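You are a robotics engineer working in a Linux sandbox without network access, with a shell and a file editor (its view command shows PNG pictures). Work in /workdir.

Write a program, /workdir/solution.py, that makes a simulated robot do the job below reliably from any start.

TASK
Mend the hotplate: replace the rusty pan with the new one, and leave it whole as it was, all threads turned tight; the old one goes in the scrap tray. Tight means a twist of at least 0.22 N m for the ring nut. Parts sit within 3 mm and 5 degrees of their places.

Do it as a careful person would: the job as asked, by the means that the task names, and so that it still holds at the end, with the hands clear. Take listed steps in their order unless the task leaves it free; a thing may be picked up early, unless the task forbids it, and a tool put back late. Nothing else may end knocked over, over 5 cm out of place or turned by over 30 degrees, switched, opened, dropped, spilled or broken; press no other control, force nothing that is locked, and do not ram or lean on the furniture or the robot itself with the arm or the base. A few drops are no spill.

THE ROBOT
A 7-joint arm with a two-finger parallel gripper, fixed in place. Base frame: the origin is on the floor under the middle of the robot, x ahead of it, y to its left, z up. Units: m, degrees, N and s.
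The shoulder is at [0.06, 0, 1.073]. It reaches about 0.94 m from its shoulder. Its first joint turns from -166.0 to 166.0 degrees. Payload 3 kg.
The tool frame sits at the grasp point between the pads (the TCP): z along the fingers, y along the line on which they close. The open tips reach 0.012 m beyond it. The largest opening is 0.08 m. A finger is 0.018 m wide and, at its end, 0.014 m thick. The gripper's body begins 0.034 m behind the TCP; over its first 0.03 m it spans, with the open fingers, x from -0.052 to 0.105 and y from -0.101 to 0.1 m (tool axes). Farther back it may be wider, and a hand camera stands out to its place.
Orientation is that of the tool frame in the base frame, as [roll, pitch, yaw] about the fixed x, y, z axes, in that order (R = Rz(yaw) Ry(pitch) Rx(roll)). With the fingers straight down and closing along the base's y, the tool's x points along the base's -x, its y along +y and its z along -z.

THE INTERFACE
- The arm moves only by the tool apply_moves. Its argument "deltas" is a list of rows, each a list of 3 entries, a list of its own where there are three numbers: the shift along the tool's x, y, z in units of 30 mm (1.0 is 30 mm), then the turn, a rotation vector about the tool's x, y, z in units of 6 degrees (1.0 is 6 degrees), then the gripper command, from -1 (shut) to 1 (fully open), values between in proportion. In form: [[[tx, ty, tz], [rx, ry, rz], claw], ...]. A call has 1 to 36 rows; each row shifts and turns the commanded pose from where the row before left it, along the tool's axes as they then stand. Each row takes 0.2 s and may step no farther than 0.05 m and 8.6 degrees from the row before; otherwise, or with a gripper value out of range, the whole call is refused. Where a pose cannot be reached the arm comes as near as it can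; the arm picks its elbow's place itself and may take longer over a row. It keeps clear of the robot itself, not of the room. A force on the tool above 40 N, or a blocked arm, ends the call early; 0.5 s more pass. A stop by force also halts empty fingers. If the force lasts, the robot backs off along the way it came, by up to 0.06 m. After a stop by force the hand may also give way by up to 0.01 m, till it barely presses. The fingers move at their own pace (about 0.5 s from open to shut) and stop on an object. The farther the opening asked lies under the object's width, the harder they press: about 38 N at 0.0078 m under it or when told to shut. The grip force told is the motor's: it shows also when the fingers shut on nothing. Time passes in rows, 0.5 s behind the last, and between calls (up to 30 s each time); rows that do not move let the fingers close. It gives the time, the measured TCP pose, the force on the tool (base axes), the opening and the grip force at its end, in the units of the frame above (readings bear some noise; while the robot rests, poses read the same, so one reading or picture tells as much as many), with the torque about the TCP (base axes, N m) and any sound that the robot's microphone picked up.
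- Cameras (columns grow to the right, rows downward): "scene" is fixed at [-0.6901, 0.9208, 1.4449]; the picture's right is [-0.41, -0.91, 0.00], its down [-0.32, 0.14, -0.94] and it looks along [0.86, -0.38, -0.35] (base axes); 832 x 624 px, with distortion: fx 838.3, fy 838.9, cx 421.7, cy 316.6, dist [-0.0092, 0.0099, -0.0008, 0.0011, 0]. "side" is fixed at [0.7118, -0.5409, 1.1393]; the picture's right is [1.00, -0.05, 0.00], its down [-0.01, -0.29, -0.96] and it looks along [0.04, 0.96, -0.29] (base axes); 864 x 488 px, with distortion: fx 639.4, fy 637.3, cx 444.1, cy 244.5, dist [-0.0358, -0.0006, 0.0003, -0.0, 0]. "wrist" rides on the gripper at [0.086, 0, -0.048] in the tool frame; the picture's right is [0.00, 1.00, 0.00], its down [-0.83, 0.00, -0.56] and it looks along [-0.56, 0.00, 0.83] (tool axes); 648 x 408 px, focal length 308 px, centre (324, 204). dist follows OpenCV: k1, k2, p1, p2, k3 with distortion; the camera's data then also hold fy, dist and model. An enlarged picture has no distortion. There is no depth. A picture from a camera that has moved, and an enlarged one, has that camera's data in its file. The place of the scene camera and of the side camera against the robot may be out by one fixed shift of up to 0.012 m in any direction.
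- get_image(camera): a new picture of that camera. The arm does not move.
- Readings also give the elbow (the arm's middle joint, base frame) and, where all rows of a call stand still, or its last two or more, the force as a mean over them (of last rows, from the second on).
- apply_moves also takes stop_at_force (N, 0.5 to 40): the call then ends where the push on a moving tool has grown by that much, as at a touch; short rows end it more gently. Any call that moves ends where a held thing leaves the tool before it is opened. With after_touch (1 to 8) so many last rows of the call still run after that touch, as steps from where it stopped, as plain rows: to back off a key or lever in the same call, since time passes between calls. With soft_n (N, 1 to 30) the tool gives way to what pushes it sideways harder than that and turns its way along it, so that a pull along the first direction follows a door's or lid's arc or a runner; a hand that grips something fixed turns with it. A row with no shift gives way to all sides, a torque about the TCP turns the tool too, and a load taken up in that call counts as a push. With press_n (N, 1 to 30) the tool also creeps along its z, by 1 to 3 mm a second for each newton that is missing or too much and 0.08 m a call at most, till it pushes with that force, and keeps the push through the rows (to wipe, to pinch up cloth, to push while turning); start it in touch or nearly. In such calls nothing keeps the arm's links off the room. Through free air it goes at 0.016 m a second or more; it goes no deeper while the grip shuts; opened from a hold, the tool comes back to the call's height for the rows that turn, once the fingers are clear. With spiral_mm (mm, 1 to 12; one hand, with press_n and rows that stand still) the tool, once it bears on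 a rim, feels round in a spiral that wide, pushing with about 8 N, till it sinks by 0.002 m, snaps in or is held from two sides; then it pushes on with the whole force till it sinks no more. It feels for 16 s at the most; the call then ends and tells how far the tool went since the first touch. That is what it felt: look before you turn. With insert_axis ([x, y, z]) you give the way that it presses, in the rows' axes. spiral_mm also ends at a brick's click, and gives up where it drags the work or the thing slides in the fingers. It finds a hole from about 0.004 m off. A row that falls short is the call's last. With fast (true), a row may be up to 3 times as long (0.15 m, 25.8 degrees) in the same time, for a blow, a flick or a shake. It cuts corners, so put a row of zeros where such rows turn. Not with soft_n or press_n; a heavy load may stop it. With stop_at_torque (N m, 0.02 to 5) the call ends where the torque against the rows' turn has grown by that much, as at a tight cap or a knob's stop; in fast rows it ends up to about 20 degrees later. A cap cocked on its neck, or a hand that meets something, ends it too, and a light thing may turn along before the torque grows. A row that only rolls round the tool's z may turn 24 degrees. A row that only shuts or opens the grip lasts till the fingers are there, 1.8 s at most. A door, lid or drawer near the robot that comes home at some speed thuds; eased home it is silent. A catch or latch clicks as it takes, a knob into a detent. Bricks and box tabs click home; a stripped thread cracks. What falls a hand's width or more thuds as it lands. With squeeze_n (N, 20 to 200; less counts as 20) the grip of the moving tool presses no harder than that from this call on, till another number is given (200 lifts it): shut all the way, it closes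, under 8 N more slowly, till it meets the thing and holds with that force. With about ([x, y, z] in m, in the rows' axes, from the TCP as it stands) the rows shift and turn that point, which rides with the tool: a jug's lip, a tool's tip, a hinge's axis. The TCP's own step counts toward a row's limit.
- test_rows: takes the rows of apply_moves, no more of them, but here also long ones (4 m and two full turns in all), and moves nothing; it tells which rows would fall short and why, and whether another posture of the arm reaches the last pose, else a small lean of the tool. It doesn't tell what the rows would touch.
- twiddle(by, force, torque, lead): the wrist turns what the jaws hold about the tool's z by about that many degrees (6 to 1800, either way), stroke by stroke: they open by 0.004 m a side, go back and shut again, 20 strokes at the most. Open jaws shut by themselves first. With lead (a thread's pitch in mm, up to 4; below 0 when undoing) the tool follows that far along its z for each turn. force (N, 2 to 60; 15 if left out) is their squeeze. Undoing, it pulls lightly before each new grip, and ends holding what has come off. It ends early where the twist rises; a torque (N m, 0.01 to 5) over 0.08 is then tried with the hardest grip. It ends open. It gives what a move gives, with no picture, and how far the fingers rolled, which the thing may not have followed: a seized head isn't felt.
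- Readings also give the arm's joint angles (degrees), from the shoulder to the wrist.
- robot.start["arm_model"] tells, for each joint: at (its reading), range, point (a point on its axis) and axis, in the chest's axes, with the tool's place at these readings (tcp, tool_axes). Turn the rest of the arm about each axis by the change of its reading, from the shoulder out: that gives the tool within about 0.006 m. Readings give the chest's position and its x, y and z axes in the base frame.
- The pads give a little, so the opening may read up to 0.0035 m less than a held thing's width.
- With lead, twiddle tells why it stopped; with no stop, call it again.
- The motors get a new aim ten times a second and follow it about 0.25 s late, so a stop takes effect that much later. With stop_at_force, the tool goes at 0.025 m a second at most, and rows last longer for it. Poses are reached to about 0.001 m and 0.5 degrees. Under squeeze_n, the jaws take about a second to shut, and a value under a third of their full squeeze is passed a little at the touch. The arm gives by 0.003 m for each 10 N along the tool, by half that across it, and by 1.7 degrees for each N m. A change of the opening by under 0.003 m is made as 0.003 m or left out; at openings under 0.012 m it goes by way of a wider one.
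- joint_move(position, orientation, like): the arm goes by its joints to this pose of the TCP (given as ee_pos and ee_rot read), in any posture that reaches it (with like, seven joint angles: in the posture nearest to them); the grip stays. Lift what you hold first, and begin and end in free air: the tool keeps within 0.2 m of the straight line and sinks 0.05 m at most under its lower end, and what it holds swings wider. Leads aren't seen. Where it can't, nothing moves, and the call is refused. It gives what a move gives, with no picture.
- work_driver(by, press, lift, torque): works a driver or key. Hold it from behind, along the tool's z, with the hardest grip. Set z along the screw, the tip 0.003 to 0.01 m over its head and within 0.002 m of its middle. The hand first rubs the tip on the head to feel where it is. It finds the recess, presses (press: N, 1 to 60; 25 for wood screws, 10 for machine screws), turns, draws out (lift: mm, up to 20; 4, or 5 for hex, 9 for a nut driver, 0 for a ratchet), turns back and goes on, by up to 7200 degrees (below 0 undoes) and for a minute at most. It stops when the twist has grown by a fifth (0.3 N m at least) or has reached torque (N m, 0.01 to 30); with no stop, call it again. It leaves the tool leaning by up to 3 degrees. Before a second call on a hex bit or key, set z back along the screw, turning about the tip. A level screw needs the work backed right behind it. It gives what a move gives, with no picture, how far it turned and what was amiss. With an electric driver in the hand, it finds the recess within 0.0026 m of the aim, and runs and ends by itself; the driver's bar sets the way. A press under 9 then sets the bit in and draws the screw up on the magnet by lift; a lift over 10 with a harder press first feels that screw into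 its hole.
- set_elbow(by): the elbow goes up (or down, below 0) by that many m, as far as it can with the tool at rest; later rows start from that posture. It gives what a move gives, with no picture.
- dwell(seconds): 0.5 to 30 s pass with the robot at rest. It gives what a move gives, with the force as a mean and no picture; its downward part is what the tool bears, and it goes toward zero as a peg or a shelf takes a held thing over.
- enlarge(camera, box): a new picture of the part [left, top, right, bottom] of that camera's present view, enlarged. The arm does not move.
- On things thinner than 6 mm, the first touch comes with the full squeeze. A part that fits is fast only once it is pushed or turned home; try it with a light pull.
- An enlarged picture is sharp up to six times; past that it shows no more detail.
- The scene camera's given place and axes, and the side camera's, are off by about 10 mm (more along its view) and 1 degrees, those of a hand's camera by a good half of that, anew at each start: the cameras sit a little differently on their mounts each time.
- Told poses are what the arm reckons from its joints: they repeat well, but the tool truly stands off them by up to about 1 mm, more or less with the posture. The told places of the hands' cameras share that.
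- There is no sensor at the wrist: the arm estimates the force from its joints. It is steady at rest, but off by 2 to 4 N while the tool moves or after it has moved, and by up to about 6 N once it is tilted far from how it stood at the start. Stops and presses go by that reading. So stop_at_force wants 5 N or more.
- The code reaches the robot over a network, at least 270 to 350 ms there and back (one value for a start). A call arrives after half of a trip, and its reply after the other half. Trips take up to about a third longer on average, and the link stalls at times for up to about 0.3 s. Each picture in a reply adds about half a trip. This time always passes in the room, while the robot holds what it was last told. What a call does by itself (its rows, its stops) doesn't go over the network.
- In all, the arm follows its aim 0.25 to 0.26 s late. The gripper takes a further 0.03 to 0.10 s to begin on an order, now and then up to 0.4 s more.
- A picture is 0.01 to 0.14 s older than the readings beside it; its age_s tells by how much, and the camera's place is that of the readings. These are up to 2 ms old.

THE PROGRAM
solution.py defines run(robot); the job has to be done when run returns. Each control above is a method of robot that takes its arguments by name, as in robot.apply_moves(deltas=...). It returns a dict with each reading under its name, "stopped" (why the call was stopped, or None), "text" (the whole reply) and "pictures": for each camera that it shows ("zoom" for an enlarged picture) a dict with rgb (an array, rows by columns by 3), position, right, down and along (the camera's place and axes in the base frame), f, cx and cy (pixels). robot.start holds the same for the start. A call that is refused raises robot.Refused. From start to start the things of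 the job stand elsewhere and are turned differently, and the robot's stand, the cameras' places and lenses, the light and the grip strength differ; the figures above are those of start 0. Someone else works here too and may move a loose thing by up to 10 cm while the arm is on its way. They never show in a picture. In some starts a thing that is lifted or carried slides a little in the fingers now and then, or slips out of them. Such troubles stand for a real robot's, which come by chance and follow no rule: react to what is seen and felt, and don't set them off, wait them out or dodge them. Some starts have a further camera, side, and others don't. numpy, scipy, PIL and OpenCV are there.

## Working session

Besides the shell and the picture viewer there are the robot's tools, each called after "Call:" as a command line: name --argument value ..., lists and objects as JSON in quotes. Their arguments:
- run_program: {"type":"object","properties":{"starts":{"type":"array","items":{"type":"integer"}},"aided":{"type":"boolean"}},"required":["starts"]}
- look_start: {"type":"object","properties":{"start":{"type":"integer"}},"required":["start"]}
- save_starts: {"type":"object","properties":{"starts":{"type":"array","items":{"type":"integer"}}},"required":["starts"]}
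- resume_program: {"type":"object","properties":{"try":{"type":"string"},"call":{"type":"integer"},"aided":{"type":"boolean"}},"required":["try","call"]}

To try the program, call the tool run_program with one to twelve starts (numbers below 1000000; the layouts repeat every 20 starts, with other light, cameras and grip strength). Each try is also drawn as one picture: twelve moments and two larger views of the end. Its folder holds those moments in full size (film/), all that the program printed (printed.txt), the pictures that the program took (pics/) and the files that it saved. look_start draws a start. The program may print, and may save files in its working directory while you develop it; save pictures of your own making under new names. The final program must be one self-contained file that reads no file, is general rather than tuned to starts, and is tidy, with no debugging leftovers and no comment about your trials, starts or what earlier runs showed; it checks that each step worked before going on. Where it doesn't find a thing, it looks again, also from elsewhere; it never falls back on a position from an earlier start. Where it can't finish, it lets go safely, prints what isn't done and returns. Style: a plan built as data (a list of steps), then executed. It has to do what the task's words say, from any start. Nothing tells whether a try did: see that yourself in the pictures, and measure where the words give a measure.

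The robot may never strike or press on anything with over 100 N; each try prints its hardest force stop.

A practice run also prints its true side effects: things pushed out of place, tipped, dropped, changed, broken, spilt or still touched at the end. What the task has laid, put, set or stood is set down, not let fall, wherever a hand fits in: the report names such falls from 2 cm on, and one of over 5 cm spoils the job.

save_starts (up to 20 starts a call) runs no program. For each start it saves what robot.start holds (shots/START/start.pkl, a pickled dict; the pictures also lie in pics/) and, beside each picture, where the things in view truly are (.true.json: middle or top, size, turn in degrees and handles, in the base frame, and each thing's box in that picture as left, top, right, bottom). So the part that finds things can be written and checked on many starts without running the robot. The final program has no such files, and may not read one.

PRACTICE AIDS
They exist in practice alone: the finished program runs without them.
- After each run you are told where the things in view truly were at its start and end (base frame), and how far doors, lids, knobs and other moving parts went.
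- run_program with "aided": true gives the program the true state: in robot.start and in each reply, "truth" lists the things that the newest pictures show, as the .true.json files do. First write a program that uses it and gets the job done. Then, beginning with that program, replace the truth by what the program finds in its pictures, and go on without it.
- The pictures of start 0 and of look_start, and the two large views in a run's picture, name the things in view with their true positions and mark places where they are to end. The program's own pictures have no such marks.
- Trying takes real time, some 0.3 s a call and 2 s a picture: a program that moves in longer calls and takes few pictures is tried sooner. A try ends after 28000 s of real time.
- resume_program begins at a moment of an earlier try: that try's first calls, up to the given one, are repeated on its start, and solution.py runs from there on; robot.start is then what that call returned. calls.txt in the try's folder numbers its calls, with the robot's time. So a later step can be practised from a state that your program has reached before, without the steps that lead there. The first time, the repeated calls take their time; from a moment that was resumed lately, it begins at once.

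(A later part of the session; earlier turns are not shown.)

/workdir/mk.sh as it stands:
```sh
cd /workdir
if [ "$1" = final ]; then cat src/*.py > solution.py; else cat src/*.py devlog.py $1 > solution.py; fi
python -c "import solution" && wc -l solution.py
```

```bash
cd /workdir; cat src/f_*
```

```text
# ------------------------------------------------------------------------------------------ looking

NOMINAL_MOUNT = FLIP @ frame((0.086, 0, -0.0475), (0, 0, 90)) @ frame(turn=(-34.25, 0, 0))
MOUNT_SPREAD = (6, 6, 6, 1, 1, 1)
LIKELY, GONE, FOUND, SURE, SLANT_DOUBT, IN_SIGHT = 0.1, 0.44, 0.55, 0.8, 0.12, 0.4
FAR, NEAR = 0.55, 0.2
CLIMB, SAG = 12 * MM, 0.15
CALIBRATION_VIEWS = [(0, (0, 0, 0)), (-80, (0, 0, 0)), (0, (0, -20, 0)), (80, (20, 0, 0)), (160, (0, 0, 0))]
SEARCH_VIEWS = [(0, FAR, 0), (0, 0.35, 100), (0, 0.35, -80), (0, 0.35, 170), (0.3, FAR, 0), (-0.3, FAR, 0)]


def attitudes(thing, tilts):
    """The ways in which a thing may be lying at these tilts, coarsely."""
    yaws = range(0, thing.period, 10) if thing.period else [0]
    return [frame(turn=tilt * heading(way)) @ upright(yaw=yaw)
            for tilt in tilts for way in range(0, 360, {0: 360, 180: 360, 15: 45}.get(tilt, 30)) for yaw in yaws]


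def likelier(flat, slanted):
    """Of two scores with their poses; a free slant fits anything a little better, so its score counts for less."""
    return flat if flat[0] > slanted[0] - SLANT_DOUBT else (slanted[0] - SLANT_DOUBT, slanted[1])


class Lookout:
    """Takes the camera about and keeps the bench's poses up to date. A held part has no pose, but a hold in the hand."""

    def __init__(self, robot):
        self.robot = robot
        self.arm = Arm(robot)
        self.bench = Bench(self.arm)
        self.eye = Eye(NOMINAL_MOUNT, self.bench.things)
        self.held = self.hold = self.view = None
        self.gains, self.lost = np.ones(3), {}

    # ---- getting about

    def safe_heights(self, hands):
        """How high the hand has to be at each of these poses; a load may sag, and a lost thing may be anywhere."""
        points = np.concatenate([HAND_POINTS, finger_points(self.arm.gap)])
        if self.held:
            load = transform(self.hold, self.held.shape.points[::3])
            points = np.concatenate([points, load - SAG * np.outer(norm(load, axis=1), UP)])
        heights = self.bench.passing_heights(hands, points)
        return np.maximum(heights, self.bench.body.top + 0.12) if self.lost else heights

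    def travel(self, goal):
        """Goes to a pose in free air, over the things on the way. A load is kept low, so that it could not fall far."""
        arm, goal = self.arm, self.arm.drawn_in(goal)
        stride = 0.02 if self.held else 0.03
        if apart(place_of(goal), place_of(arm.hand)) > 5 * MM or norm(turn_of(inv(goal) @ arm.hand)) > 5:
            way, ends = arm.path(arm.hand, goal, 10 * MM, eased=True), (arm.hand[2, 3], goal[2, 3])
            heights = np.maximum(self.safe_heights(way), min(ends))
            if self.held:
                heights[[0, -1]] = np.maximum(heights[[0, -1]], ends)
                rows = np.arange(len(way))
                heights = np.max(heights - CLIMB * abs(rows - rows[:, None]), axis=1)
                way = [arm.drawn_in(at_height(pose, height)) for pose, height in zip(way, heights)]
                arm.go(way[0], stride)
                arm.pass_through(way)
                arm.check_arrival(way[-1], 30 * MM)
            else:
                for pose in (arm.hand, goal):
                    if pose[2, 3] < heights.max() - 2 * MM:
                        arm.go(arm.drawn_in(at_height(pose, heights.max())), stride)
        arm.go(goal, stride)

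    def vantage(self, target, distance, roll=0.0, lean=(0, 0, 0)):
        """The hand's pose that brings the target into the middle of the picture; with no roll, the camera is toward the robot."""
        hand = upright(target, bearing(target - self.arm.shoulder) + roll) @ frame(turn=lean)
        return self.arm.drawn_in(hand @ frame(-transform(self.eye.mount, distance * UP)), 10 * MM)

    def look(self, hand=None):
        """A view from where the hand is, or from a pose that is first raised clear of the things under it."""
        if hand is not None:
            self.travel(at_height(hand, max(hand[2, 3], *self.safe_heights([hand]))))
        self.arm.raise_elbow()
        self.arm.rest()
        picture = self.robot.get_image(camera="wrist")["pictures"]["wrist"]
        self.view = View(picture, self.arm.hand, self.arm.gap, [(self.held, self.hold)] * bool(self.held), self.gains)
        return self.view

    def overview(self, target, distance=FAR, turn=0.0):
        """A view of the target from the hotplate's front, or from that far round it."""
        roll = yaw_of(self.bench.body.pose) + 90 - bearing(target - self.arm.shoulder) + turn
        return self.look(self.vantage(target, distance, np.clip(wrapped(roll - ROLL_MIDDLE) + ROLL_MIDDLE, -95, 185)))

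    # ---- the first look round

    def survey(self):
        """Finds the hotplate, learns from it how the camera sits on the hand, and charts the bench round it."""
        arm, bench = self.arm, self.bench
        arm.open_to(FULL_OPENING)
        ahead = arm.bearing(arm.hand)
        for turn in (0, 35, -35, 70, -70):
            place = arm.shoulder + 0.42 * heading(ahead + turn) + 0.18 * UP
            arm.go(upright(place, ahead + turn) @ frame(turn=(0, 10, 0)))
            if self.home_in() and self.calibrate():
                break
        else:
            raise Trouble("the hotplate is nowhere to be seen")
        self.chart_board()
        self.lost = dict.fromkeys((bench.tray, bench.new_pan), bench.body.pose)

    def home_in(self):
        """Looks for the hotplate from afar, and tells if two views from different sides agree on where it is."""
        last = None
        for roll in (45, -15, 45, -15):
            if not self.find_hotplate(self.look()):
                break
            middle = self.bench.grate.middle
            if last is not None and norm(middle - last) < 30 * MM:
                return True
            self.arm.go(self.vantage(middle, FAR, roll))
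            last = middle
        return False

    def stack_up(self, grate_pose):
        """Takes the hotplate to be standing whole under its grate."""
        bench = self.bench
        bench.body.pose = grate_pose @ inv(upright(bench.grate.seat * UP, 45))
        for part in bench.parts:
            part.pose = None if part is bench.new_pan else bench.seat(part)

    def find_hotplate(self, view):
        """Looks all over a view, at any height, for the grate's ring with a rusty pan under it."""
        bench, eye, camera = self.bench, self.eye, self.eye.camera(view)
        for thing in bench.things:
            thing.pose = None
        pixels = lattice(*(np.arange(18, size, 36) for size in view.size))
        rays = np.column_stack([(pixels - view.centre) / view.focal, np.ones(len(pixels))]) @ camera[:3, :3].T
        poses = [upright(place_of(camera) - ray * drop / ray[2]) for drop in 0.3 * 1.05 ** np.arange(16) for ray in rays if ray[2] < -0.5]
        poses = [pose for pose in poses if apart(place_of(pose), self.arm.shoulder) < 1]
        rings = [pose for _, pose in eye.search([view], bench.grate, poses, nearby(36, 4))[:150]
                 if eye.search([view], bench.old_pan, [pose], nearby(6, 2))[0][0] > 2 * LIKELY]
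        grates = eye.search([view], bench.grate, [ring @ upright(yaw=yaw) for ring in rings[:12] for yaw in range(0, 90, 5)], nearby(4, 2))
        if not grates or grates[0][0] < FOUND:
            return False
        self.stack_up(grates[0][1])
        return True

    def sight_grate(self, view):
        """The best score and pose for the grate in a close view, within a few centimetres of where it was."""
        eye, grate = self.eye, self.bench.grate
        poses = [raised(grate.pose, rise) @ upright(yaw=yaw) for rise in around(0.035, 0.005) for yaw in around(6, 2)]
        return eye.best_fit([view], grate, [eye.search([view], grate, poses, nearby(32, 2))[0][1]], (3, 3, 3, 0, 0, 2))

    def calibrate(self):
        """Goes round the hotplate, and fits it, the camera's mount and the gains to the views; tells if they agree."""
        bench, eye, mount = self.bench, self.eye, self.eye.mount
        views = [self.look(self.vantage(bench.cap.middle, NEAR + 0.08))]
        score, pose = self.sight_grate(views[0])
        if score < FOUND:
            return False
        self.stack_up(pose)
        views += [self.look(self.vantage(bench.cap.middle, NEAR, roll, lean)) for roll, lean in CALIBRATION_VIEWS]
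        self.fit_mount(views)
        if eye.score(views, bench.grate) < SURE:
            eye.mount = mount
            return False
        backs = transform(inv(eye.mount), finger_backs(self.arm.gap))
        white = np.median([view.image[view.cells(backs[view.shows(backs)])] for view in views], axis=(0, 1))
        self.gains = self.gains * FINGER_WHITE / white
        return True

    def fit_mount(self, views):
        """Shifts the mount till all the views put the grate in one place, then fits it together with the hotplate."""
        bench, eye, spread = self.bench, self.eye, (4, 4, 4, 0, 0, 2)
        seen = np.concatenate([place_of(self.sight_grate(view)[1]) for view in views])
        slopes = np.concatenate([np.hstack([np.eye(3), -view.hand[:3, :3]]) for view in views])
        place, shift = np.linalg.lstsq(slopes, seen, rcond=None)[0].reshape(2, 3)
        eye.mount = frame(shift) @ eye.mount
        self.stack_up(upright(place, yaw_of(bench.grate.pose)))
        eye.fit(views, {bench.grate: spread}, (7, 5, 3, 3), MOUNT_SPREAD)
        self.stack_up(bench.grate.pose)
        front = max(QUARTERS, key=lambda yaw: sum(self.knob_shows(view, yaw) for view in views))
        self.stack_up(bench.grate.pose @ upright(yaw=front))
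        things = (bench.body, bench.grate, bench.cap, bench.old_pan)
        eye.fit(views, dict.fromkeys(things, spread), (5, 4, 3, 2, 1.5, 1.5), MOUNT_SPREAD, by_fingers=True)

    def knob_shows(self, view, yaw):
        """How dark it is where the knob would be, were the hotplate turned by yaw."""
        spots = transform(self.bench.body.pose @ upright(yaw=yaw), MM * np.array([55, -120, 35]) + nearby(6, 3, 6))
        spots = transform(inv(self.eye.camera(view)), spots)
        return np.mean(view.colour_map(DARK)[view.cells(spots)] * view.shows(spots) * ~Screen(self.eye.scene(view)).hides(spots))

    def chart_board(self):
        """Finds the board that the hotplate stands on, and the table's edges round it."""
        bench, board = self.bench, self.bench.board
        views = [self.overview(transform(bench.body.pose, side * 0.2 * heading(0))) for side in (-1, 1)]
        pose = raised(bench.body.pose, -board.height)
        for scale in (1, 0.2):
            shifts = scale * lattice(around(0.15, 6 * MM), around(0.09, 6 * MM), [0]) @ pose[:3, :3].T
            poses = [pose @ upright(yaw=scale * yaw) for yaw in around(16, 1)]
            scores = np.array([np.mean([self.paler_within(view, pose, shifts) for view in views], axis=0) for pose in poses])
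            turn, shift = np.unravel_index(np.argmax(scores), scores.shape)
            pose = frame(shifts[shift]) @ poses[turn]
        if scores.max() < 2 * LIKELY:
            raise Trouble("the board's edges do not show")
        board.pose = pose
        front, skew = self.table_edge(views, board.pose @ upright(yaw=-90), board.half[::-1])
        square = board.pose @ upright(yaw=skew)
        left, right = (self.table_edge(views, square @ upright(yaw=yaw), board.half)[0] for yaw in (180, 0))
        bench.table.half = np.array([left + right, front + board.half[1]]) / 2
        bench.table.pose = square @ frame(((right - left) / 2, (board.half[1] - front) / 2, -bench.table.height))
        bench.backdrop.pose = board.pose @ frame((0, board.half[1] + bench.backdrop.half[1] + 25 * MM, 0))

    def paler_within(self, view, pose, shifts):
        """How clearly the wood is paler inside the board's outline than outside, were it at the pose moved by each shift."""
        board, camera = self.bench.board, self.eye.camera(view)
        rim = board.shape.points[board.shape.crease][::5]
        outward = np.cross(board.shape.tangents[board.shape.crease][::5], UP)
        inner, outer = (view.cells(transform(inv(camera) @ pose, rim + side * 5 * MM * outward) + (shifts @ camera[:3, :3])[:, None])
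                        for side in (-1, 1))
        red, _, blue = np.log(view.image + 10).transpose(2, 0, 1)
        wood, pale = view.colour_map(WOOD), blue - red
        alike = wood[inner] * wood[outer] * (abs(red[inner] - red[outer]) < 0.35)
        return np.mean(alike * np.clip((pale[inner] - pale[outer]) / 0.2, -1, 1), axis=1)

    def table_edge(self, views, outward, half):
        """The distance and the skew of the table's edge along the x axis of outward: there the wood ends, or else the view."""
        distances, skews, along = half[0] + np.arange(16, 330, 2) * MM, around(6, 0.5), np.linspace(-half[1], half[1], 40)
        lines = lattice(distances, skews, along)
        points = np.column_stack([lines[:, 0] - lines[:, 2] * np.tan(np.radians(lines[:, 1])), lines[:, 2], 0 * lines[:, 2]])
        step, shown = 0, 0
        for view in views:
            inner, outer = (transform(inv(self.eye.camera(view)) @ outward, points + side * 5 * MM * heading(0)) for side in (-1, 1))
            bright, wood = np.log(view.image[..., 1] + 10), view.colour_map(WOOD)[view.cells(inner)]
            step += view.shows(outer) * wood * np.clip((bright[view.cells(inner)] - bright[view.cells(outer)]) / 0.4, 0, 1)
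            shown += view.shows(outer)
        step, shown = (values.reshape(len(distances), len(skews), -1).mean(axis=2) for values in (step, shown))
        step = step / np.maximum(shown, 0.3)
        ends = (step.max(axis=1) > 0.4) | (shown.max(axis=1) < 0.3)
        first = np.argmax(ends) if ends.any() else len(distances) - 1
        number, skew = np.unravel_index(np.argmax(step[first:first + 20]), (20, len(skews)))
        return distances[first + number], skews[skew]

    # ---- keeping track

    def lose(self, thing, pose):
        """Notes that the thing is to be looked for, and the pose in which it was last known."""
        self.lost[thing] = pose
        if isinstance(thing, Part):
            thing.pose = None

    @contextlib.contextmanager
    def with_riders(self, thing):
        """Whatever lies on the thing keeps its place on it while the thing's pose is put right."""
        riders = {part: inv(thing.pose) @ part.pose for part in self.bench.riders(thing)}
        try:
            yield
        finally:
            for part, offset in riders.items():
                part.pose = thing.pose @ offset

    def lying_flat(self, views, thing, pose, sideways, turn):
        """The best score and pose for the thing lying flat on what is under it, within so many mm and degrees of this pose."""
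        yaws = yaw_of(pose) + around(turn * bool(thing.period), 2)
        levels = self.bench.levels(thing, place_of(pose), sideways * MM)
        side = overturned(thing.height / 2) if pose[2, 2] < 0 else np.eye(4)
        poses = [upright((*pose[:2, 3], level), yaw) @ side for level in levels or [pose[2, 3]] for yaw in yaws]
        found = self.eye.search(views, thing, poses, nearby(sideways, 1.5))
        return self.eye.best_fit(views, thing, [pose for _, pose in found[:3]], (2, 2, 0.4, 0, 0, 2))

    def follow(self, view, thing):
        """Fits a thing that may have moved a little to the view; it is lost if it does not show there."""
        for carrier in (self.bench.body, self.bench.tray):
            if thing in self.bench.riders(carrier) and self.eye.shown(view, carrier) > IN_SIGHT:
                self.follow(view, carrier)
        score, pose = self.lying_flat([view], thing, thing.pose, 12, 6)
        if score < SURE and thing is not self.bench.body:
            score, pose = likelier((score, pose), self.eye.pinpoint([view], thing, [thing.pose], nearby(12, 1.5, 3)))
        if score < FOUND * self.eye.legible(view, thing, pose):
            self.lose(thing, thing.pose)
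            raise Trouble(f"the {thing.name} is not where it should be")
        with self.with_riders(thing):
            thing.pose = self.eye.way_up([view], thing, pose)

    def misses(self, view, things):
        """Tells if one of the things does not show where it was. The largest, which may hide others, is then lost."""
        eye = self.eye
        missing = [thing for thing in things if eye.shown(view, thing) > 0.6
                   and eye.search([view], thing, [thing.pose], nearby(6, 1.5))[0][0] < GONE * eye.legible(view, thing, thing.pose)]
        if missing:
            thing = max(missing, key=lambda thing: thing.half[0])
            self.lose(thing, thing.pose)
        return bool(missing)

    def mind_neighbours(self):
        """Makes sure that the loose things round the hand are where they were."""
        loose = [thing for thing in (self.bench.tray, *self.bench.parts) if self.bench.parked(thing)]
        if self.misses(self.view, [thing for thing in loose if apart(thing.middle, place_of(self.arm.hand)) < 0.2]):
            raise Trouble("something near the hand has been moved")

    def glance(self):
        """Finds what is lost, and looks over the bench for anything else that is not where it was."""
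        unchecked = [thing for thing in self.bench.things[1:] if thing is not self.held]
        while True:
            for thing in list(self.lost):
                with self.with_riders(thing):
                    self.find(thing)
                unchecked.remove(thing)
            if not self.misses(self.overview(self.bench.body.middle), unchecked):
                return

    def resting(self, thing, turns, points, slack):
        """Poses of the thing in each of these turns, with its middle over each of these points."""
        drops = [(turn, (thing.lowest(turn) - thing.lowest(np.eye(4))) * UP + transform(turn, thing.height / 2 * UP) * (1, 1, 0)) for turn in turns]
        return [frame((*point[:2], level) - drop) @ turn
                for point in points for level in self.bench.levels(thing, point, slack) for turn, drop in drops]

    def find(self, thing):
        """Searches the table for a lost thing from one side after another, and looks closely at what may be it."""
        bench, near, last, tried = self.bench, place_of(self.lost[thing]), thing.pose, []
        cells = transform(bench.table.pose, lattice(around(bench.table.half[0], 60 * MM), around(bench.table.half[1] + 0.06, 60 * MM), [0]))
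        level = self.resting(thing, attitudes(thing, (0,)), cells, 30 * MM)
        aslant = level if thing.period else self.resting(thing, attitudes(thing, (30, 60, 90)), cells[apart(cells, near) < 0.14], 30 * MM)
        for aside, distance, turn in SEARCH_VIEWS:
            view = self.overview(np.array([*near[:2], bench.board.top]) + aside * bench.board.pose[:3, 0], distance, turn)
            for poses in (level, aslant):
                for score, pose in self.eye.search([view], thing, poses, nearby(30, 5 * distance) @ bench.table.pose[:3, :3].T):
                    middle = transform(pose, thing.height / 2 * UP)
                    if score > LIKELY and all(apart(middle, other) > 20 * MM for other in tried) and not bench.crowded_out(thing, pose):
                        tried.append(middle)
                        if self.examine(thing, pose):
                            thing.pose = thing.turned_like(thing.pose, self.lost.pop(thing))
                            return
                        thing.pose = last
                        break
        raise Trouble(f"the {thing.name} is nowhere to be seen")

    def examine(self, thing, pose):
        """Looks at a thing that may be near this pose from the two sides that show it best; tells if it is there."""
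        thing.pose = pose
        middle, preview = thing.middle, copy.copy(self.view)
        hands, shown = [self.vantage(middle, 0.24 + thing.half[0], roll) for roll in range(-90, 181, 45)], []
        for preview.hand in hands:
            shown.append(self.eye.shown(preview, thing) - 0.001 * abs(self.arm.roll(preview.hand)))
        pair = max(itertools.combinations(range(len(hands)), 2), key=lambda two: shown[two[0]] + shown[two[1]] - (two[1] - two[0] < 2))
        views = [self.look(hands[number]) for number in pair]
        score, pose = self.lying_flat(views, thing, pose, 24, (thing.period or 0) / 2)
        poses = self.resting(thing, attitudes(thing, thing.tilts), [middle], 30 * MM)
        if score < SURE and poses:
            score, pose = likelier((score, pose), self.eye.pinpoint(views, thing, poses, nearby(24, 3, 6)))
        thing.pose = self.eye.way_up(views, thing, pose)
        return score > FOUND and not self.bench.crowded_out(thing, thing.pose)

    def sight_held(self):
        """Measures how the held part sits in the fingers, if it is to be seen there."""
        part, view = self.held, self.look()
        is_pan = part in self.bench.pans
        poses = [view.hand @ turned(self.hold, turn, place_of(WALL_PINCH)) for turn in lattice(around(4 * is_pan, 4), around(24, 4), [0])]
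        shifts = lattice(around(12 * MM, MM), around(MM, MM), around(12 * MM, MM)) @ view.hand[:3, :3].T
        poses = [view.hand @ self.hold, *self.eye.narrow([view], part, poses, shifts, (3, 1.5) * is_pan, 0.7)]
        score, pose = self.eye.best_fit([view], part, poses, (2, 2, 2, 3, 2, 3) if is_pan else (2, 0.5, 2, 1, 2, 1), view.hand)
        if score > FOUND * self.eye.legible(view, part, pose):
            self.hold = view.carried[part] = inv(view.hand) @ pose
```

```bash
cd /workdir; cat src/g_*; cat devlog.py; cat odd.py
```

```text
# ------------------------------------------------------------------------------------------ the job

STANDOFF, HOVER, LIFT = 60 * MM, 35 * MM, 36 * MM
TWISTS_NM = (0.35, 0.35, 0.3, 0.26)


class Job(Lookout):
    """The skills that the plan's steps call on, and the checks that say whether a step is done."""

    def __init__(self, robot):
        super().__init__(robot)
        self.tightened = False

    # ---- taking

    def close_in(self, part, place=None):
        """Looks at the part from right over it, brings the open fingers round it, and gives the grip."""
        arm = self.arm
        arm.open_to(part.opening)
        for _ in range(4):
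            grip = self.bench.best_grip(part, part.pose, place)
            if grip is None:
                raise Trouble(f"the hand has no room to take the {part.name}")
            expected = part.pose @ grip
            self.follow(self.look(expected @ frame(STANDOFF * UP)), part)
            self.mind_neighbours()
            grip = self.bench.nearest_grip(part, expected)
            if near(part.pose @ grip, expected, 5 * MM, 5):
                break
        goal = part.pose @ grip
        if all(arm.move(arm.drawn_in(goal @ frame(short * UP), -MM), guard=BUMP_N) for short in (22 * MM, 0)):
            return grip
        if near(arm.hand, goal, 4 * MM, 5):
            arm.move(arm.hand @ frame(MM * UP))
            return grip
        self.bench.bumps.append(goal)
        self.draw_back()
        self.lose(part, part.pose)
        raise Trouble(f"the fingers met something on their way to the {part.name}")

    def take(self, part, place):
        arm, bench = self.arm, self.bench
        grip = self.close_in(part, place)
        if part is bench.nut and bench.on_stud(part):
            self.unscrew()
        else:
            arm.open_to(0)
        self.held, self.hold, part.pose = part, bench.hold_of(part, grip), None
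        if not (self.gripping() and arm.move(arm.drawn_in(raised(arm.hand, LIFT), -MM), guard=20)):
            self.lose(part, arm.hand @ self.hold)
            self.let_go()
            raise Trouble(f"the {part.name} did not come up with the fingers")

    def unscrew(self):
        """Undoes the nut by half turns, with a light pull after each, and ends holding it."""
        arm, self.tightened = self.arm, False
        axis, yaw = place_of(arm.aim), arm.bearing(arm.aim)
        for stroke in range(12):
            begin, end = (upright(axis + min((stroke + done) * THREAD_PITCH / 2, THREAD_HEIGHT + MM) * UP, yaw + roll)
                          for done, roll in ((0, ROLL_MIDDLE - 90), (1, ROLL_MIDDLE + 90)))
            arm.move(begin, free=False)
            arm.open_to(0)
            arm.move(raised(end, MM), free=False)
            if arm.move(raised(end, 13 * MM), stride=MM, guard=7, free=False):
                return
            arm.move(end, free=False)
            arm.open_to(self.bench.nut.opening)
        self.draw_back()
        raise Trouble("the ring nut does not come off")

    def gripping(self):
        return self.arm.gap > 0.4 * self.held.width

    # ---- putting

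    def line_up(self, place):
        """Holds the part over the place and looks at both; gives the hand's pose at the landing, and the part's droop under it."""
        part, landing = self.held, None
        for _ in range(4):
            aimed, (merit, landing, droop) = landing, self.bench.best_landing(self.hold, place)
            if not np.isfinite(merit):
                raise Trouble(f"the hand has no room to put the {part.name} down")
            if aimed is not None and near(aimed, landing, 3 * MM, 3):
                break
            self.travel(raised(landing, place.entry + droop + HOVER))
            self.sight_held()
            if place.mate and self.eye.shown(self.view, place.mate) > IN_SIGHT:
                self.follow(self.view, place.mate)
            self.mind_neighbours()
        return landing, droop

    def put(self, place):
        """Lowers the held part till it touches; lets go of it if it has come all the way down, and looks how it lies."""
        arm, part = self.arm, self.held
        landing, droop = self.line_up(place)
        if all(arm.move(arm.drawn_in(raised(landing, place.entry + droop + over), -MM), guard=BUMP_N) for over in (HOVER / 2, 4 * MM)):
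            arm.move(raised(landing, -4 * MM), 3 * MM, TOUCH_N + 4 * (droop > 2 * MM))
        if not self.gripping():
            raise Trouble(f"the {part.name} slipped out")
        if arm.hand[2, 3] - landing[2, 3] > (2.5 if place.mate else 6) * MM + droop / 3:
            arm.go(arm.drawn_in(raised(landing, place.entry + droop + HOVER)), 10 * MM)
            raise Trouble(f"the {part.name} does not go down into its place")
        part.pose = part.turned_like(place.pose(), landing @ self.hold)
        self.let_go()
        self.follow(self.look(), part)

    def let_go(self):
        part, self.held = self.held, None
        self.arm.open_to(part.opening)
        self.draw_back()

    def draw_back(self):
        """Draws the open fingers back along their length."""
        arm = self.arm
        arm.move(arm.drawn_in(arm.hand @ frame(20 * MM * UP), -MM), guard=BUMP_N)
        arm.go(arm.drawn_in(arm.hand @ frame((STANDOFF - 20 * MM) * UP)))

    def carry(self, part, place):
        """Brings the part to the place, or to a free spot where the hand cannot get it there in one go."""
        bench = self.bench
        if self.held and self.held is not part:
            self.put(bench.free_place(self.held))
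        if not self.held:
            if bench.best_grip(part, part.pose, place) is None:
                place = bench.free_place(part)
            self.take(part, place)
        elif not np.isfinite(bench.best_landing(self.hold, place)[0]):
            place = bench.free_place(part)
        self.put(place)

    # ---- skills

    def set_aside(self, part):
        self.carry(part, self.bench.free_place(part))

    def scrap(self, part):
        self.carry(part, self.bench.scrap_place(part))

    def fit(self, part):
        self.carry(part, self.bench.seat_place(part))

    def twist(self, by, torque):
        """Turns the nut on by so many degrees, and tells if the twist rose to the torque before that."""
        return "torque" in (self.arm.twiddle(by=by, lead=THREAD_PITCH / MM, torque=torque, force=30)["stopped"] or "")

    def tighten(self, part):
        """Runs the nut down its thread, and proves it with short twists: as hard a one as the fingers can give without slipping."""
        self.close_in(part)
        for _ in range(2):
            if self.twist(720, TWISTS_NM[0]):
                break
        self.tightened = any(self.twist(45, torque) for torque in TWISTS_NM)
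        self.arm.open_to(part.opening)
        self.draw_back()
        self.follow(self.look(), part)

    # ---- checks

    def fitted(self, part):
        return self.bench.seated(part, THREAD_HEIGHT * (part is self.bench.nut))

    def tight(self, part):
        return self.tightened and self.bench.seated(part)

    def out_of_the_way(self, part):
        """Whether the part is set aside, or all that belongs under it is as it should be."""
        bench = self.bench
        under = bench.stack[:bench.stack.index(part)]
        return bench.parked(part) or all(self.tight(other) if other is bench.nut else self.fitted(other) for other in under)

    def take_stock(self):
        """Brings up to date what is known of the bench and of the hand's load."""
        self.arm.rest()
        if self.held and not self.gripping():
            self.lose(self.held, self.arm.hand @ self.hold)
            self.held = None
        if self.bench.table.pose is None:
            self.survey()
        if self.lost or not self.held:
            self.glance()

    def leave(self):
        """Sets down whatever is still held, on a free spot or else on what is right under it, and lifts the hand clear."""
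        arm = self.arm
        for _ in range(3):
            with contextlib.suppress(Trouble, self.robot.Refused):
                if self.held and self.gripping():
                    self.set_aside(self.held)
        if self.held and self.gripping():
            arm.move(at_height(arm.hand, self.bench.table.top), guard=TOUCH_N)
            arm.open_to(self.held.opening)
        arm.move(arm.drawn_in(raised(arm.hand, 0.1), 20 * MM), guard=BUMP_N)


# ------------------------------------------------------------------------------------------ the plan

Step = collections.namedtuple("Step", "words part skill done")
MOST_TRIES, MOST_ALIKE_TROUBLES = 12, 8


def make_plan(job):
    bench = job.bench
    return [
        Step("take off the pot grate", bench.grate, job.set_aside, job.out_of_the_way),
        Step("take off the burner cap", bench.cap, job.set_aside, job.out_of_the_way),
        Step("take off the flame crown", bench.crown, job.set_aside, job.out_of_the_way),
        Step("undo the ring nut", bench.nut, job.set_aside, job.out_of_the_way),
        Step("put the rusty pan in the scrap tray", bench.old_pan, job.scrap, bench.scrapped),
        Step("fit the new pan", bench.new_pan, job.fit, job.fitted),
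        Step("put the ring nut on its thread", bench.nut, job.fit, job.fitted),
        Step("tighten the ring nut", bench.nut, job.tighten, job.tight),
        Step("fit the flame crown", bench.crown, job.fit, job.fitted),
        Step("fit the burner cap", bench.cap, job.fit, job.fitted),
        Step("fit the pot grate", bench.grate, job.fit, job.fitted),
    ]


def run(robot):
    """Looks over the bench and works on the first step that is not done, till all are."""
    job = Job(robot)
    plan = make_plan(job)
    left, tries, troubles = plan, collections.Counter(), collections.Counter()
    while left and tries[left[0]] < MOST_TRIES and max(troubles.values(), default=0) < MOST_ALIKE_TROUBLES:
        try:
            job.take_stock()
            left = list(itertools.dropwhile(lambda step: step.done(step.part), plan))
            if left:
                tries[left[0]] += 1
                left[0].skill(left[0].part)
        except (Trouble, robot.Refused) as trouble:
            troubles[str(trouble)] += 1
            print(f"Trouble: {trouble}.")
    job.leave()
    print("Not done: " + "; ".join(step.words for step in left) + "." if left else "The hotplate is mended.")


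# ====================================================================== DEV LOGGING (not in the final program)
import pickle as _pickle, time as _time
np.set_printoptions(precision=1, suppress=True, linewidth=220)
_S = dict(n=0, t=0.0, truth={}, f=None, job=None)
_NAMES = {'board': 'maple pastry board'}
def _log(*a):
    if _S['f'] is None: _S['f'] = open('log.txt', 'w')
    print('%6.1f' % _S['t'], *a, file=_S['f'], flush=True)
class _Robot:
    def __init__(s, r):
        s._r = r; s.start = r.start; s.Refused = r.Refused
    def __getattr__(s, name):
        f = getattr(s._r, name)
        def call(**k):
            try: out = f(**k)
            except s.Refused as e:
                _log('REFUSED', name, e); raise
            _S['calls'] = _S.get('calls', 0) + 1
            _S['ff'] = out.get('finger_force')
            _S['t'] = out.get('time_s', _S['t'])
            if out.get('stopped') and name != 'get_image' and 'as much as was asked' not in out['stopped']: _log('  stop[%d]' % _S['calls'], name, out['stopped'][:52], np.array(out.get('ft_force')), 'gap', out.get('finger_gap'))
            if name == 'twiddle': _log('  twiddle', out.get('fingers rolled'), out['stopped'], out['moment'], out['ee_pos'])
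            if name == 'joint_move': _log('  joint_move', np.array(k['like']), np.array(out['joint angles']), out['ee_pos'])
            if out.get('heard'): _log('  heard', out['heard'])
            if name == 'get_image':
                _S['truth'] = {t['name']: t for t in out.get('truth') or [] if 'centre' in t}; _S['pic'] = out['pictures']['wrist']
            return out
        return call
def _err(thing, pose=None):
    pose = thing.pose if pose is None else pose
    t = _S['truth'].get(_NAMES.get(thing.name, thing.name))
    if pose is None: return 'None'
    mid = transform(pose, thing.height / 2 * UP)
    return 'at %s tilt %.1f' % (mid / MM, tilt_of(pose)) + (' ERR %s' % ((mid - np.array(t['centre'])) / MM) if t else '')
def _wrap(cls, name, after=None, before=None):
    f = getattr(cls, name)
    def g(self, *a, **k):
        if before: before(self, *a, **k)
        t = _time.process_time()
        try: r = f(self, *a, **k)
        except Trouble as e:
            if not getattr(e, 'logged', 0): _log('TROUBLE in', name, e); e.logged = 1
            raise
        _S['cpu'] = _time.process_time() - t
        if after: after(self, r, *a, **k)
        return r
    setattr(cls, name, g)
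def _saved(self, view, *a):
    n = _S['n'] = _S['n'] + 1; p = _S['pic']
    cv2.imwrite('v%03d.png' % n, p['rgb'][:, :, ::-1])
    _pickle.dump(dict(hand=view.hand, gap=self.arm.gap, f=p['f'], cx=p['cx'], cy=p['cy'], truth=_S['truth'], mount=self.eye.mount, gains=self.gains, held=self.held and self.held.name, hold=self.hold, call=_S['calls'],
                      poses={t.name: t.pose for t in [*self.bench.things, self.bench.table, self.bench.backdrop]}, table=self.bench.table.half, lost={t.name: v for t, v in self.lost.items()}, tight=self.tightened), open('v%03d.pkl' % n, 'wb'))
def _sc(self, view, thing):
    return 'score %.2f shown %.2f' % (self.eye.score([view], thing), self.eye.shown(view, thing))
def _held(self, r):
    part = self.held; part.pose = self.view.hand @ self.hold; s = _sc(self, self.view, part); e = _err(part); part.pose = None
    d = inv(_S['hold']) @ self.hold
    _log('  v%d held' % _S['n'], part.name, r, s, e, 'changed', (place_of(self.hold) - place_of(_S['hold'])) / MM, '%.1f' % norm(turn_of(d)))
def _glanced(self, view):
    _log('  v%d glance' % _S['n'], ' '.join('%s %.2f/%.2f' % (t.name.split()[-1], self.eye.search([view], t, [t.pose], nearby(6, 2))[0][0], self.eye.shown(view, t)) for t in self.bench.things[1:] if t.pose is not None))
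_wrap(Lookout, 'look', _saved)
_wrap(Lookout, 'overview', lambda self, v, target, *a: _glanced(self, v) if not a and self.bench.table.pose is not None else None)
_wrap(Lookout, 'survey', lambda self, r: _log('survey: gains', self.gains * 100, 'mount', (place_of(self.eye.mount) - place_of(NOMINAL_MOUNT)) / MM, 'body', _err(self.bench.body), 'board', _err(self.bench.board), 'table', self.bench.table.half / MM))
_wrap(Lookout, 'follow', lambda self, r, view, thing: _log('  v%d follow' % _S['n'], thing.name, _sc(self, view, thing), _err(thing)))
_wrap(Lookout, 'sight_held', _held, lambda self: _S.update(hold=self.hold))
_wrap(Lookout, 'lose', None, lambda self, thing, near: _log('  v%d LOSE' % _S['n'], thing.name))
_wrap(Lookout, 'examine', lambda self, r, thing, pose: _log('  v%d examine' % _S['n'], thing.name, r, 'flat %.2f' % _S['pin'], _err(thing), 'cpu %.0f' % _S['cpu']))
_wrap(Eye, 'pinpoint', lambda self, r, v, thing, *a: _log('     slanted %.2f' % r[0], _err(thing, r[1])))
_wrap(Lookout, 'lying_flat', lambda self, r, *a: _S.update(pin=r[0]))
for _n in ('set_aside', 'scrap', 'fit', 'tighten'):
    _wrap(Job, _n, None, lambda self, part, _n=_n: _log('STEP[%d]' % _S['calls'], _n, part.name))
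_wrap(Job, 'close_in', lambda self, grip, part, *a: _log('  gripped at tilt %.0f roll %.0f off' % (tilt_of(self.arm.hand), self.arm.roll(self.arm.hand)), (place_of(self.arm.hand) - place_of(part.pose @ grip)) / MM))
_wrap(Job, 'take', lambda self, r, part, place: _log('  taken gap %.1f force %s' % (self.arm.gap / MM, _S['ff'])))
_wrap(Job, 'line_up', lambda self, r, place: (_S.update(landing=r[0]), _log('  lined up tilt %.0f roll %.0f droop %.1f' % (tilt_of(r[0]), self.arm.roll(r[0]), r[1] / MM))))
_wrap(Job, 'let_go', None, lambda self: _log('  let go, off', (place_of(self.arm.hand) - place_of(_S.get('landing', np.eye(4)))) / MM))
def _swivel(a): return (a.elbow - a.shoulder) @ heading(a.bearing(a.hand @ frame(WRIST_HEIGHT * UP)) + 90) / MM
_wrap(Arm, 'raise_elbow', lambda a, r: _log('  elbow %.0f -> %.0f' % (_S['sw'], _swivel(a)), np.array(a.joints), 'moved', (place_of(a.hand) - _S['swp']) / MM) if abs(_S['sw']) > 80 else None, lambda a: _S.update(sw=_swivel(a), swp=place_of(a.hand)))
for _n in ('put', 'take_stock'): _wrap(Job, _n)
_run = run
def run(robot):
    t = _time.process_time()
    try: _run(_Robot(robot))
    finally: _log('END cpu %.0f' % (_time.process_time() - t), 'pictures', _S['n'])
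import sys,re,glob
import numpy as np, os; LIM=int(os.environ.get("LIM",14))
for run in sorted(sum((glob.glob('/workdir/runs/%s*'%a) for a in sys.argv[1:]),[])):
    print("==",run.split("/")[-1]); k=0
    for l in open(run+'/log.txt'):
        l=l.rstrip(); odd=bool(re.search('TROUBLE|DROPPED|examine|LOSE|slanted|False|REFUSED|left the tool|END|heard',l))
        if 'stop[' in l and 'twiddle' not in l: odd=True
        m=re.search(r'score ([\d.]+)',l)
        if m and float(m[1])<0.72: odd=True
        m=re.search(r'ERR \[(.*?)\]',l)
        if m and 'survey' not in l:
            e=np.array(m[1].split(),float)
            if 'hotplate' in l: e[2]+=15
            if abs(e[:2]).max()>3 or abs(e[2])>2: odd=True
        if 'glance' in l:
            bad=[x for x in re.findall(r'(\w+) ([\d.]+)/([\d.]+)',l) if float(x[1])<0.62 and float(x[2])>0.55]
            if bad: print(l[:22],bad)
            continue
        m=re.search(r'droop ([\d.]+)',l)
        if m and float(m[1])>25: odd=True
        m=re.search(r'let go, off \[(.*?)\]',l)
        if m and abs(np.array(m[1].split(),float)).max()>3: odd=True
        if re.search(r'examine (scrap tray|new pan) True flat 0.[89]|let go, off .*[0-9]{3}|END',l): odd=False
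        if odd and (k:=k+1)<=LIM: print(re.sub(' +',' ',l)[:170])
```

```bash
cd /workdir; export OMP_NUM_THREADS=1 OPENBLAS_NUM_THREADS=1; cp -r src old/src_070; ./mk.sh; cat t39.py; python odd.py 069 | head -80
```

```text
1668 solution.py
from dev import *
import re,inspect
src=''.join(open('/workdir/src/'+n).read() for n in sorted(__import__('os').listdir('/workdir/src')))
src=src.replace("        return Place(part, best, gives=gives)","        self.last_merit=best_merit; self.n=len(choices)\n        return Place(part, best, gives=gives)")
g={}; exec(src,g); globals().update(g)
np.set_printoptions(precision=0,suppress=True)
runs={}
for r in sorted(glob.glob('/workdir/runs/0[456]*_start*')):
    try: log=open(r+'/log.txt').read()
    except: continue
    m=re.search(r'v(\d+) glance.*\n.*STEP\[\d+\] set_aside pot grate',log)
    if m and 'survey' in log: runs[int(r.split('start')[1])%20]=(r,int(m[1]))
for k,(run,n) in sorted(runs.items()):
    J,d,names=state(g,run,n); b=J.bench; out='%2d %s'%(k,run[-12:])
    for a in (1.0,0.015):
        g['ASTRIDE']=a if a<1 else np.inf; t=time.process_time()
        try: p=b.free_place(b.grate).pose(); out+=' | merit %5.1f tilt %.1f far %.2f at %s cpu %.1f'%(b.last_merit/MM,tilt_of(p),apart(place_of(p),J.arm.shoulder),transform(inv(b.table.pose),place_of(p))[:2]/MM,time.process_time()-t)
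        except Trouble as e: out+=' | none'
    print(out)
== 069_start276
== 069_start350
== 069_start361
 636.2 stop[296] apply_moves stopped in row 2: the held thing left the tool; the [ 0.7 -0.2 0.1] gap 0.0
 636.2 v44 LOSE ring nut
 640.2 TROUBLE in take the ring nut did not come up with the fingers
 659.1 v47 examine ring nut True flat 0.94 at [669. 51. 754.5] tilt 0.0 ERR [ 0. 0. -0.5] cpu 0
== 069_start362
 584.6 slanted 0.75 at [568. 303.4 819.2] tilt 0.2 ERR [-0. 0.4 0.2]
 631.0 TROUBLE in put the ring nut does not go down into its place
 647.0 slanted 0.80 at [567.8 302.9 825.1] tilt 0.2 ERR [-0.2 -0.1 0.1]
 660.9 slanted 0.77 at [568. 302.9 825.3] tilt 0.6 ERR [ 0. -0.1 0.3]
== 069_start363
 554.3 v39 LOSE new pan
 558.6 TROUBLE in take the new pan did not come up with the fingers
 607.7 stop[281] apply_moves stopped in row 11: the held thing left the tool; the [ 1.2 -1.1 0.7] gap 0.0
 607.7 TROUBLE in line_up the arm was stopped on its way
 609.1 v44 LOSE new pan
 690.9 slanted 0.80 at [503.3 362.1 819.1] tilt 0.0 ERR [0.3 0.1 0.1]
== 069_start364
== 069_start365
 127.4 TROUBLE in set_aside there is no free spot for the pot grate
 132.2 TROUBLE in set_aside there is no free spot for the pot grate
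 137.0 TROUBLE in set_aside there is no free spot for the pot grate
 141.8 TROUBLE in set_aside there is no free spot for the pot grate
 146.6 TROUBLE in set_aside there is no free spot for the pot grate
 151.5 TROUBLE in set_aside there is no free spot for the pot grate
 156.4 TROUBLE in set_aside there is no free spot for the pot grate
 161.2 TROUBLE in set_aside there is no free spot for the pot grate
== 069_start366
 821.1 TROUBLE in put the flame crown does not go down into its place
== 069_start367
== 069_start368
== 069_start369
 238.7 stop[115] apply_moves stopped in row 36: the held thing left the tool; the [-1.1 -0.6 1.2] gap 0.0
 238.7 TROUBLE in line_up the arm was stopped on its way
 240.0 v26 LOSE flame crown
 261.3 v29 examine flame crown True flat 0.92 at [814.5 162. 756.4] tilt 0.0 ERR [-0.5 1. -0.6] cpu 1
== 069_start372
 150.0 stop[65] apply_moves stopped in row 2: the held thing left the tool; the [ 0.4 -0.6 -2.4] gap 0.0
 150.0 v19 LOSE pot grate
 154.4 TROUBLE in take the pot grate did not come up with the fingers
 173.2 v22 examine pot grate True flat 0.92 at [722.4 451.5 844. ] tilt 0.0 ERR [ 0.4 -0.5 0. ] cpu 2
 554.1 stop[247] apply_moves stopped in row 2: the held thing left the tool; the [ 3.1 -1. -0.5] gap 0.0
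 554.1 v41 LOSE rusty pan
 558.4 TROUBLE in take the rusty pan did not come up with the fingers
 579.5 v44 examine rusty pan True flat 0.89 at [721.1 451.3 818.8] tilt 0.0 ERR [ 0.1 -0.7 -0.2] cpu 0
 606.0 stop[274] apply_moves stopped in row 11: the held thing left the tool; the [ 2.9 -0.6 0. ] gap 0.0
 606.0 TROUBLE in line_up the arm was stopped on its way
 607.3 v46 LOSE rusty pan
 627.0 v49 examine rusty pan True flat 0.89 at [647.7 504.6 818.8] tilt 0.0 ERR [-0.3 -0.4 -0.2] cpu 0
```

Call:
run_program --starts '[365,385,390,405]' --aided true

```text
start 365: the program ran to its end; ended at 940 s after 397 calls; force stops 0; side effects: none; picture: runs/070_start365/film.png
truly, at the start (base frame, m): hotplate middle [0.656, 0.342, 0.793], turned -48.0 degrees; new pan middle [0.77, 0.177, 0.756], turned 130.0 degrees; flame crown middle [0.657, 0.343, 0.839], turned -48.0 degrees; burner cap middle [0.657, 0.343, 0.85], turned -48.0 degrees; pot grate middle [0.657, 0.343, 0.844], turned -48.0 degrees; ring nut middle [0.657, 0.343, 0.821], turned -48.0 degrees; rusty pan middle [0.657, 0.343, 0.819], turned -48.0 degrees; scrap tray top [0.528, 0.527, 0.751], turned -47.0 degrees; scrap tray middle [0.528, 0.527, 0.759], turned -47.0 degrees
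truly, at the end (base frame, m): hotplate middle [0.656, 0.341, 0.793], turned -48.0 degrees; new pan middle [0.658, 0.343, 0.819], turned -174.0 degrees; flame crown middle [0.658, 0.343, 0.839], turned -48.0 degrees; burner cap middle [0.658, 0.343, 0.85], turned -48.0 degrees; pot grate middle [0.658, 0.342, 0.844], turned -48.0 degrees; ring nut middle [0.657, 0.342, 0.821], turned -24.0 degrees; rusty pan middle [0.528, 0.527, 0.76], turned -5.0 degrees; scrap tray top [0.528, 0.527, 0.751], turned -47.0 degrees
The hotplate is mended.

start 385: the program ran to its end; ended at 918 s after 391 calls; force stops 0; side effects: none; picture: runs/070_start385/film.png
truly, at the start (base frame, m): hotplate middle [0.656, 0.342, 0.793], turned -48.0 degrees; new pan middle [0.77, 0.177, 0.756], turned 130.0 degrees; flame crown middle [0.657, 0.343, 0.839], turned -48.0 degrees; burner cap middle [0.657, 0.343, 0.85], turned -48.0 degrees; pot grate middle [0.657, 0.343, 0.844], turned -48.0 degrees; ring nut middle [0.657, 0.343, 0.821], turned -48.0 degrees; rusty pan middle [0.657, 0.343, 0.819], turned -48.0 degrees; scrap tray top [0.528, 0.527, 0.751], turned -47.0 degrees; scrap tray middle [0.528, 0.527, 0.759], turned -47.0 degrees
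truly, at the end (base frame, m): hotplate middle [0.656, 0.342, 0.793], turned -48.0 degrees; new pan middle [0.655, 0.343, 0.819], turned 176.0 degrees; flame crown middle [0.656, 0.343, 0.839], turned -47.0 degrees; burner cap middle [0.656, 0.343, 0.85], turned -48.0 degrees; pot grate middle [0.656, 0.343, 0.844], turned -48.0 degrees; ring nut middle [0.656, 0.343, 0.821], turned -24.0 degrees; rusty pan middle [0.527, 0.528, 0.76], turned 8.0 degrees; scrap tray top [0.528, 0.528, 0.751], turned -47.0 degrees
The hotplate is mended.

start 390: the program ran to its end; ended at 1019 s after 452 calls; force stops 0; side effects: none; picture: runs/070_start390/film.png
truly, at the start (base frame, m): hotplate middle [0.627, 0.375, 0.793], turned -39.0 degrees; new pan middle [0.792, 0.269, 0.756], turned -44.0 degrees; flame crown middle [0.627, 0.376, 0.839], turned -39.0 degrees; burner cap middle [0.627, 0.376, 0.85], turned -39.0 degrees; pot grate middle [0.627, 0.376, 0.844], turned -39.0 degrees; ring nut middle [0.627, 0.376, 0.821], turned -39.0 degrees; rusty pan middle [0.627, 0.376, 0.819], turned -39.0 degrees; scrap tray top [0.491, 0.554, 0.751], turned -44.0 degrees
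truly, at the end (base frame, m): hotplate middle [0.626, 0.375, 0.793], turned -39.0 degrees; new pan middle [0.627, 0.376, 0.819], turned -8.0 degrees; flame crown middle [0.627, 0.376, 0.839], turned -34.0 degrees; burner cap middle [0.627, 0.376, 0.85], turned -39.0 degrees; pot grate middle [0.627, 0.376, 0.844], turned -39.0 degrees; ring nut middle [0.627, 0.375, 0.821], turned -15.0 degrees; rusty pan middle [0.491, 0.555, 0.76], turned 19.0 degrees; scrap tray top [0.492, 0.554, 0.751], turned -44.0 degrees
Trouble: the arm was stopped on its way.
Trouble: the arm was stopped on its way.
The hotplate is mended.

start 405: the program ran to its end; ended at 999 s after 415 calls; force stops 0; side effects: none; picture: runs/070_start405/film.png
truly, at the start (base frame, m): hotplate middle [0.656, 0.342, 0.793], turned -48.0 degrees; new pan middle [0.77, 0.177, 0.756], turned 130.0 degrees; flame crown middle [0.657, 0.343, 0.839], turned -48.0 degrees; burner cap middle [0.657, 0.343, 0.85], turned -48.0 degrees; pot grate middle [0.657, 0.343, 0.844], turned -48.0 degrees; ring nut middle [0.657, 0.343, 0.821], turned -48.0 degrees; rusty pan middle [0.657, 0.343, 0.819], turned -48.0 degrees; scrap tray top [0.528, 0.527, 0.751], turned -47.0 degrees
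truly, at the end (base frame, m): hotplate middle [0.655, 0.343, 0.793], turned -48.0 degrees; new pan middle [0.656, 0.344, 0.819], turned 174.0 degrees; flame crown middle [0.656, 0.344, 0.839], turned -49.0 degrees; burner cap middle [0.655, 0.343, 0.85], turned -48.0 degrees; pot grate middle [0.656, 0.344, 0.844], turned -48.0 degrees; ring nut middle [0.656, 0.343, 0.821], turned -27.0 degrees; rusty pan middle [0.527, 0.528, 0.76], turned 16.0 degrees; scrap tray top [0.528, 0.528, 0.751], turned -47.0 degrees
The hotplate is mended.
```

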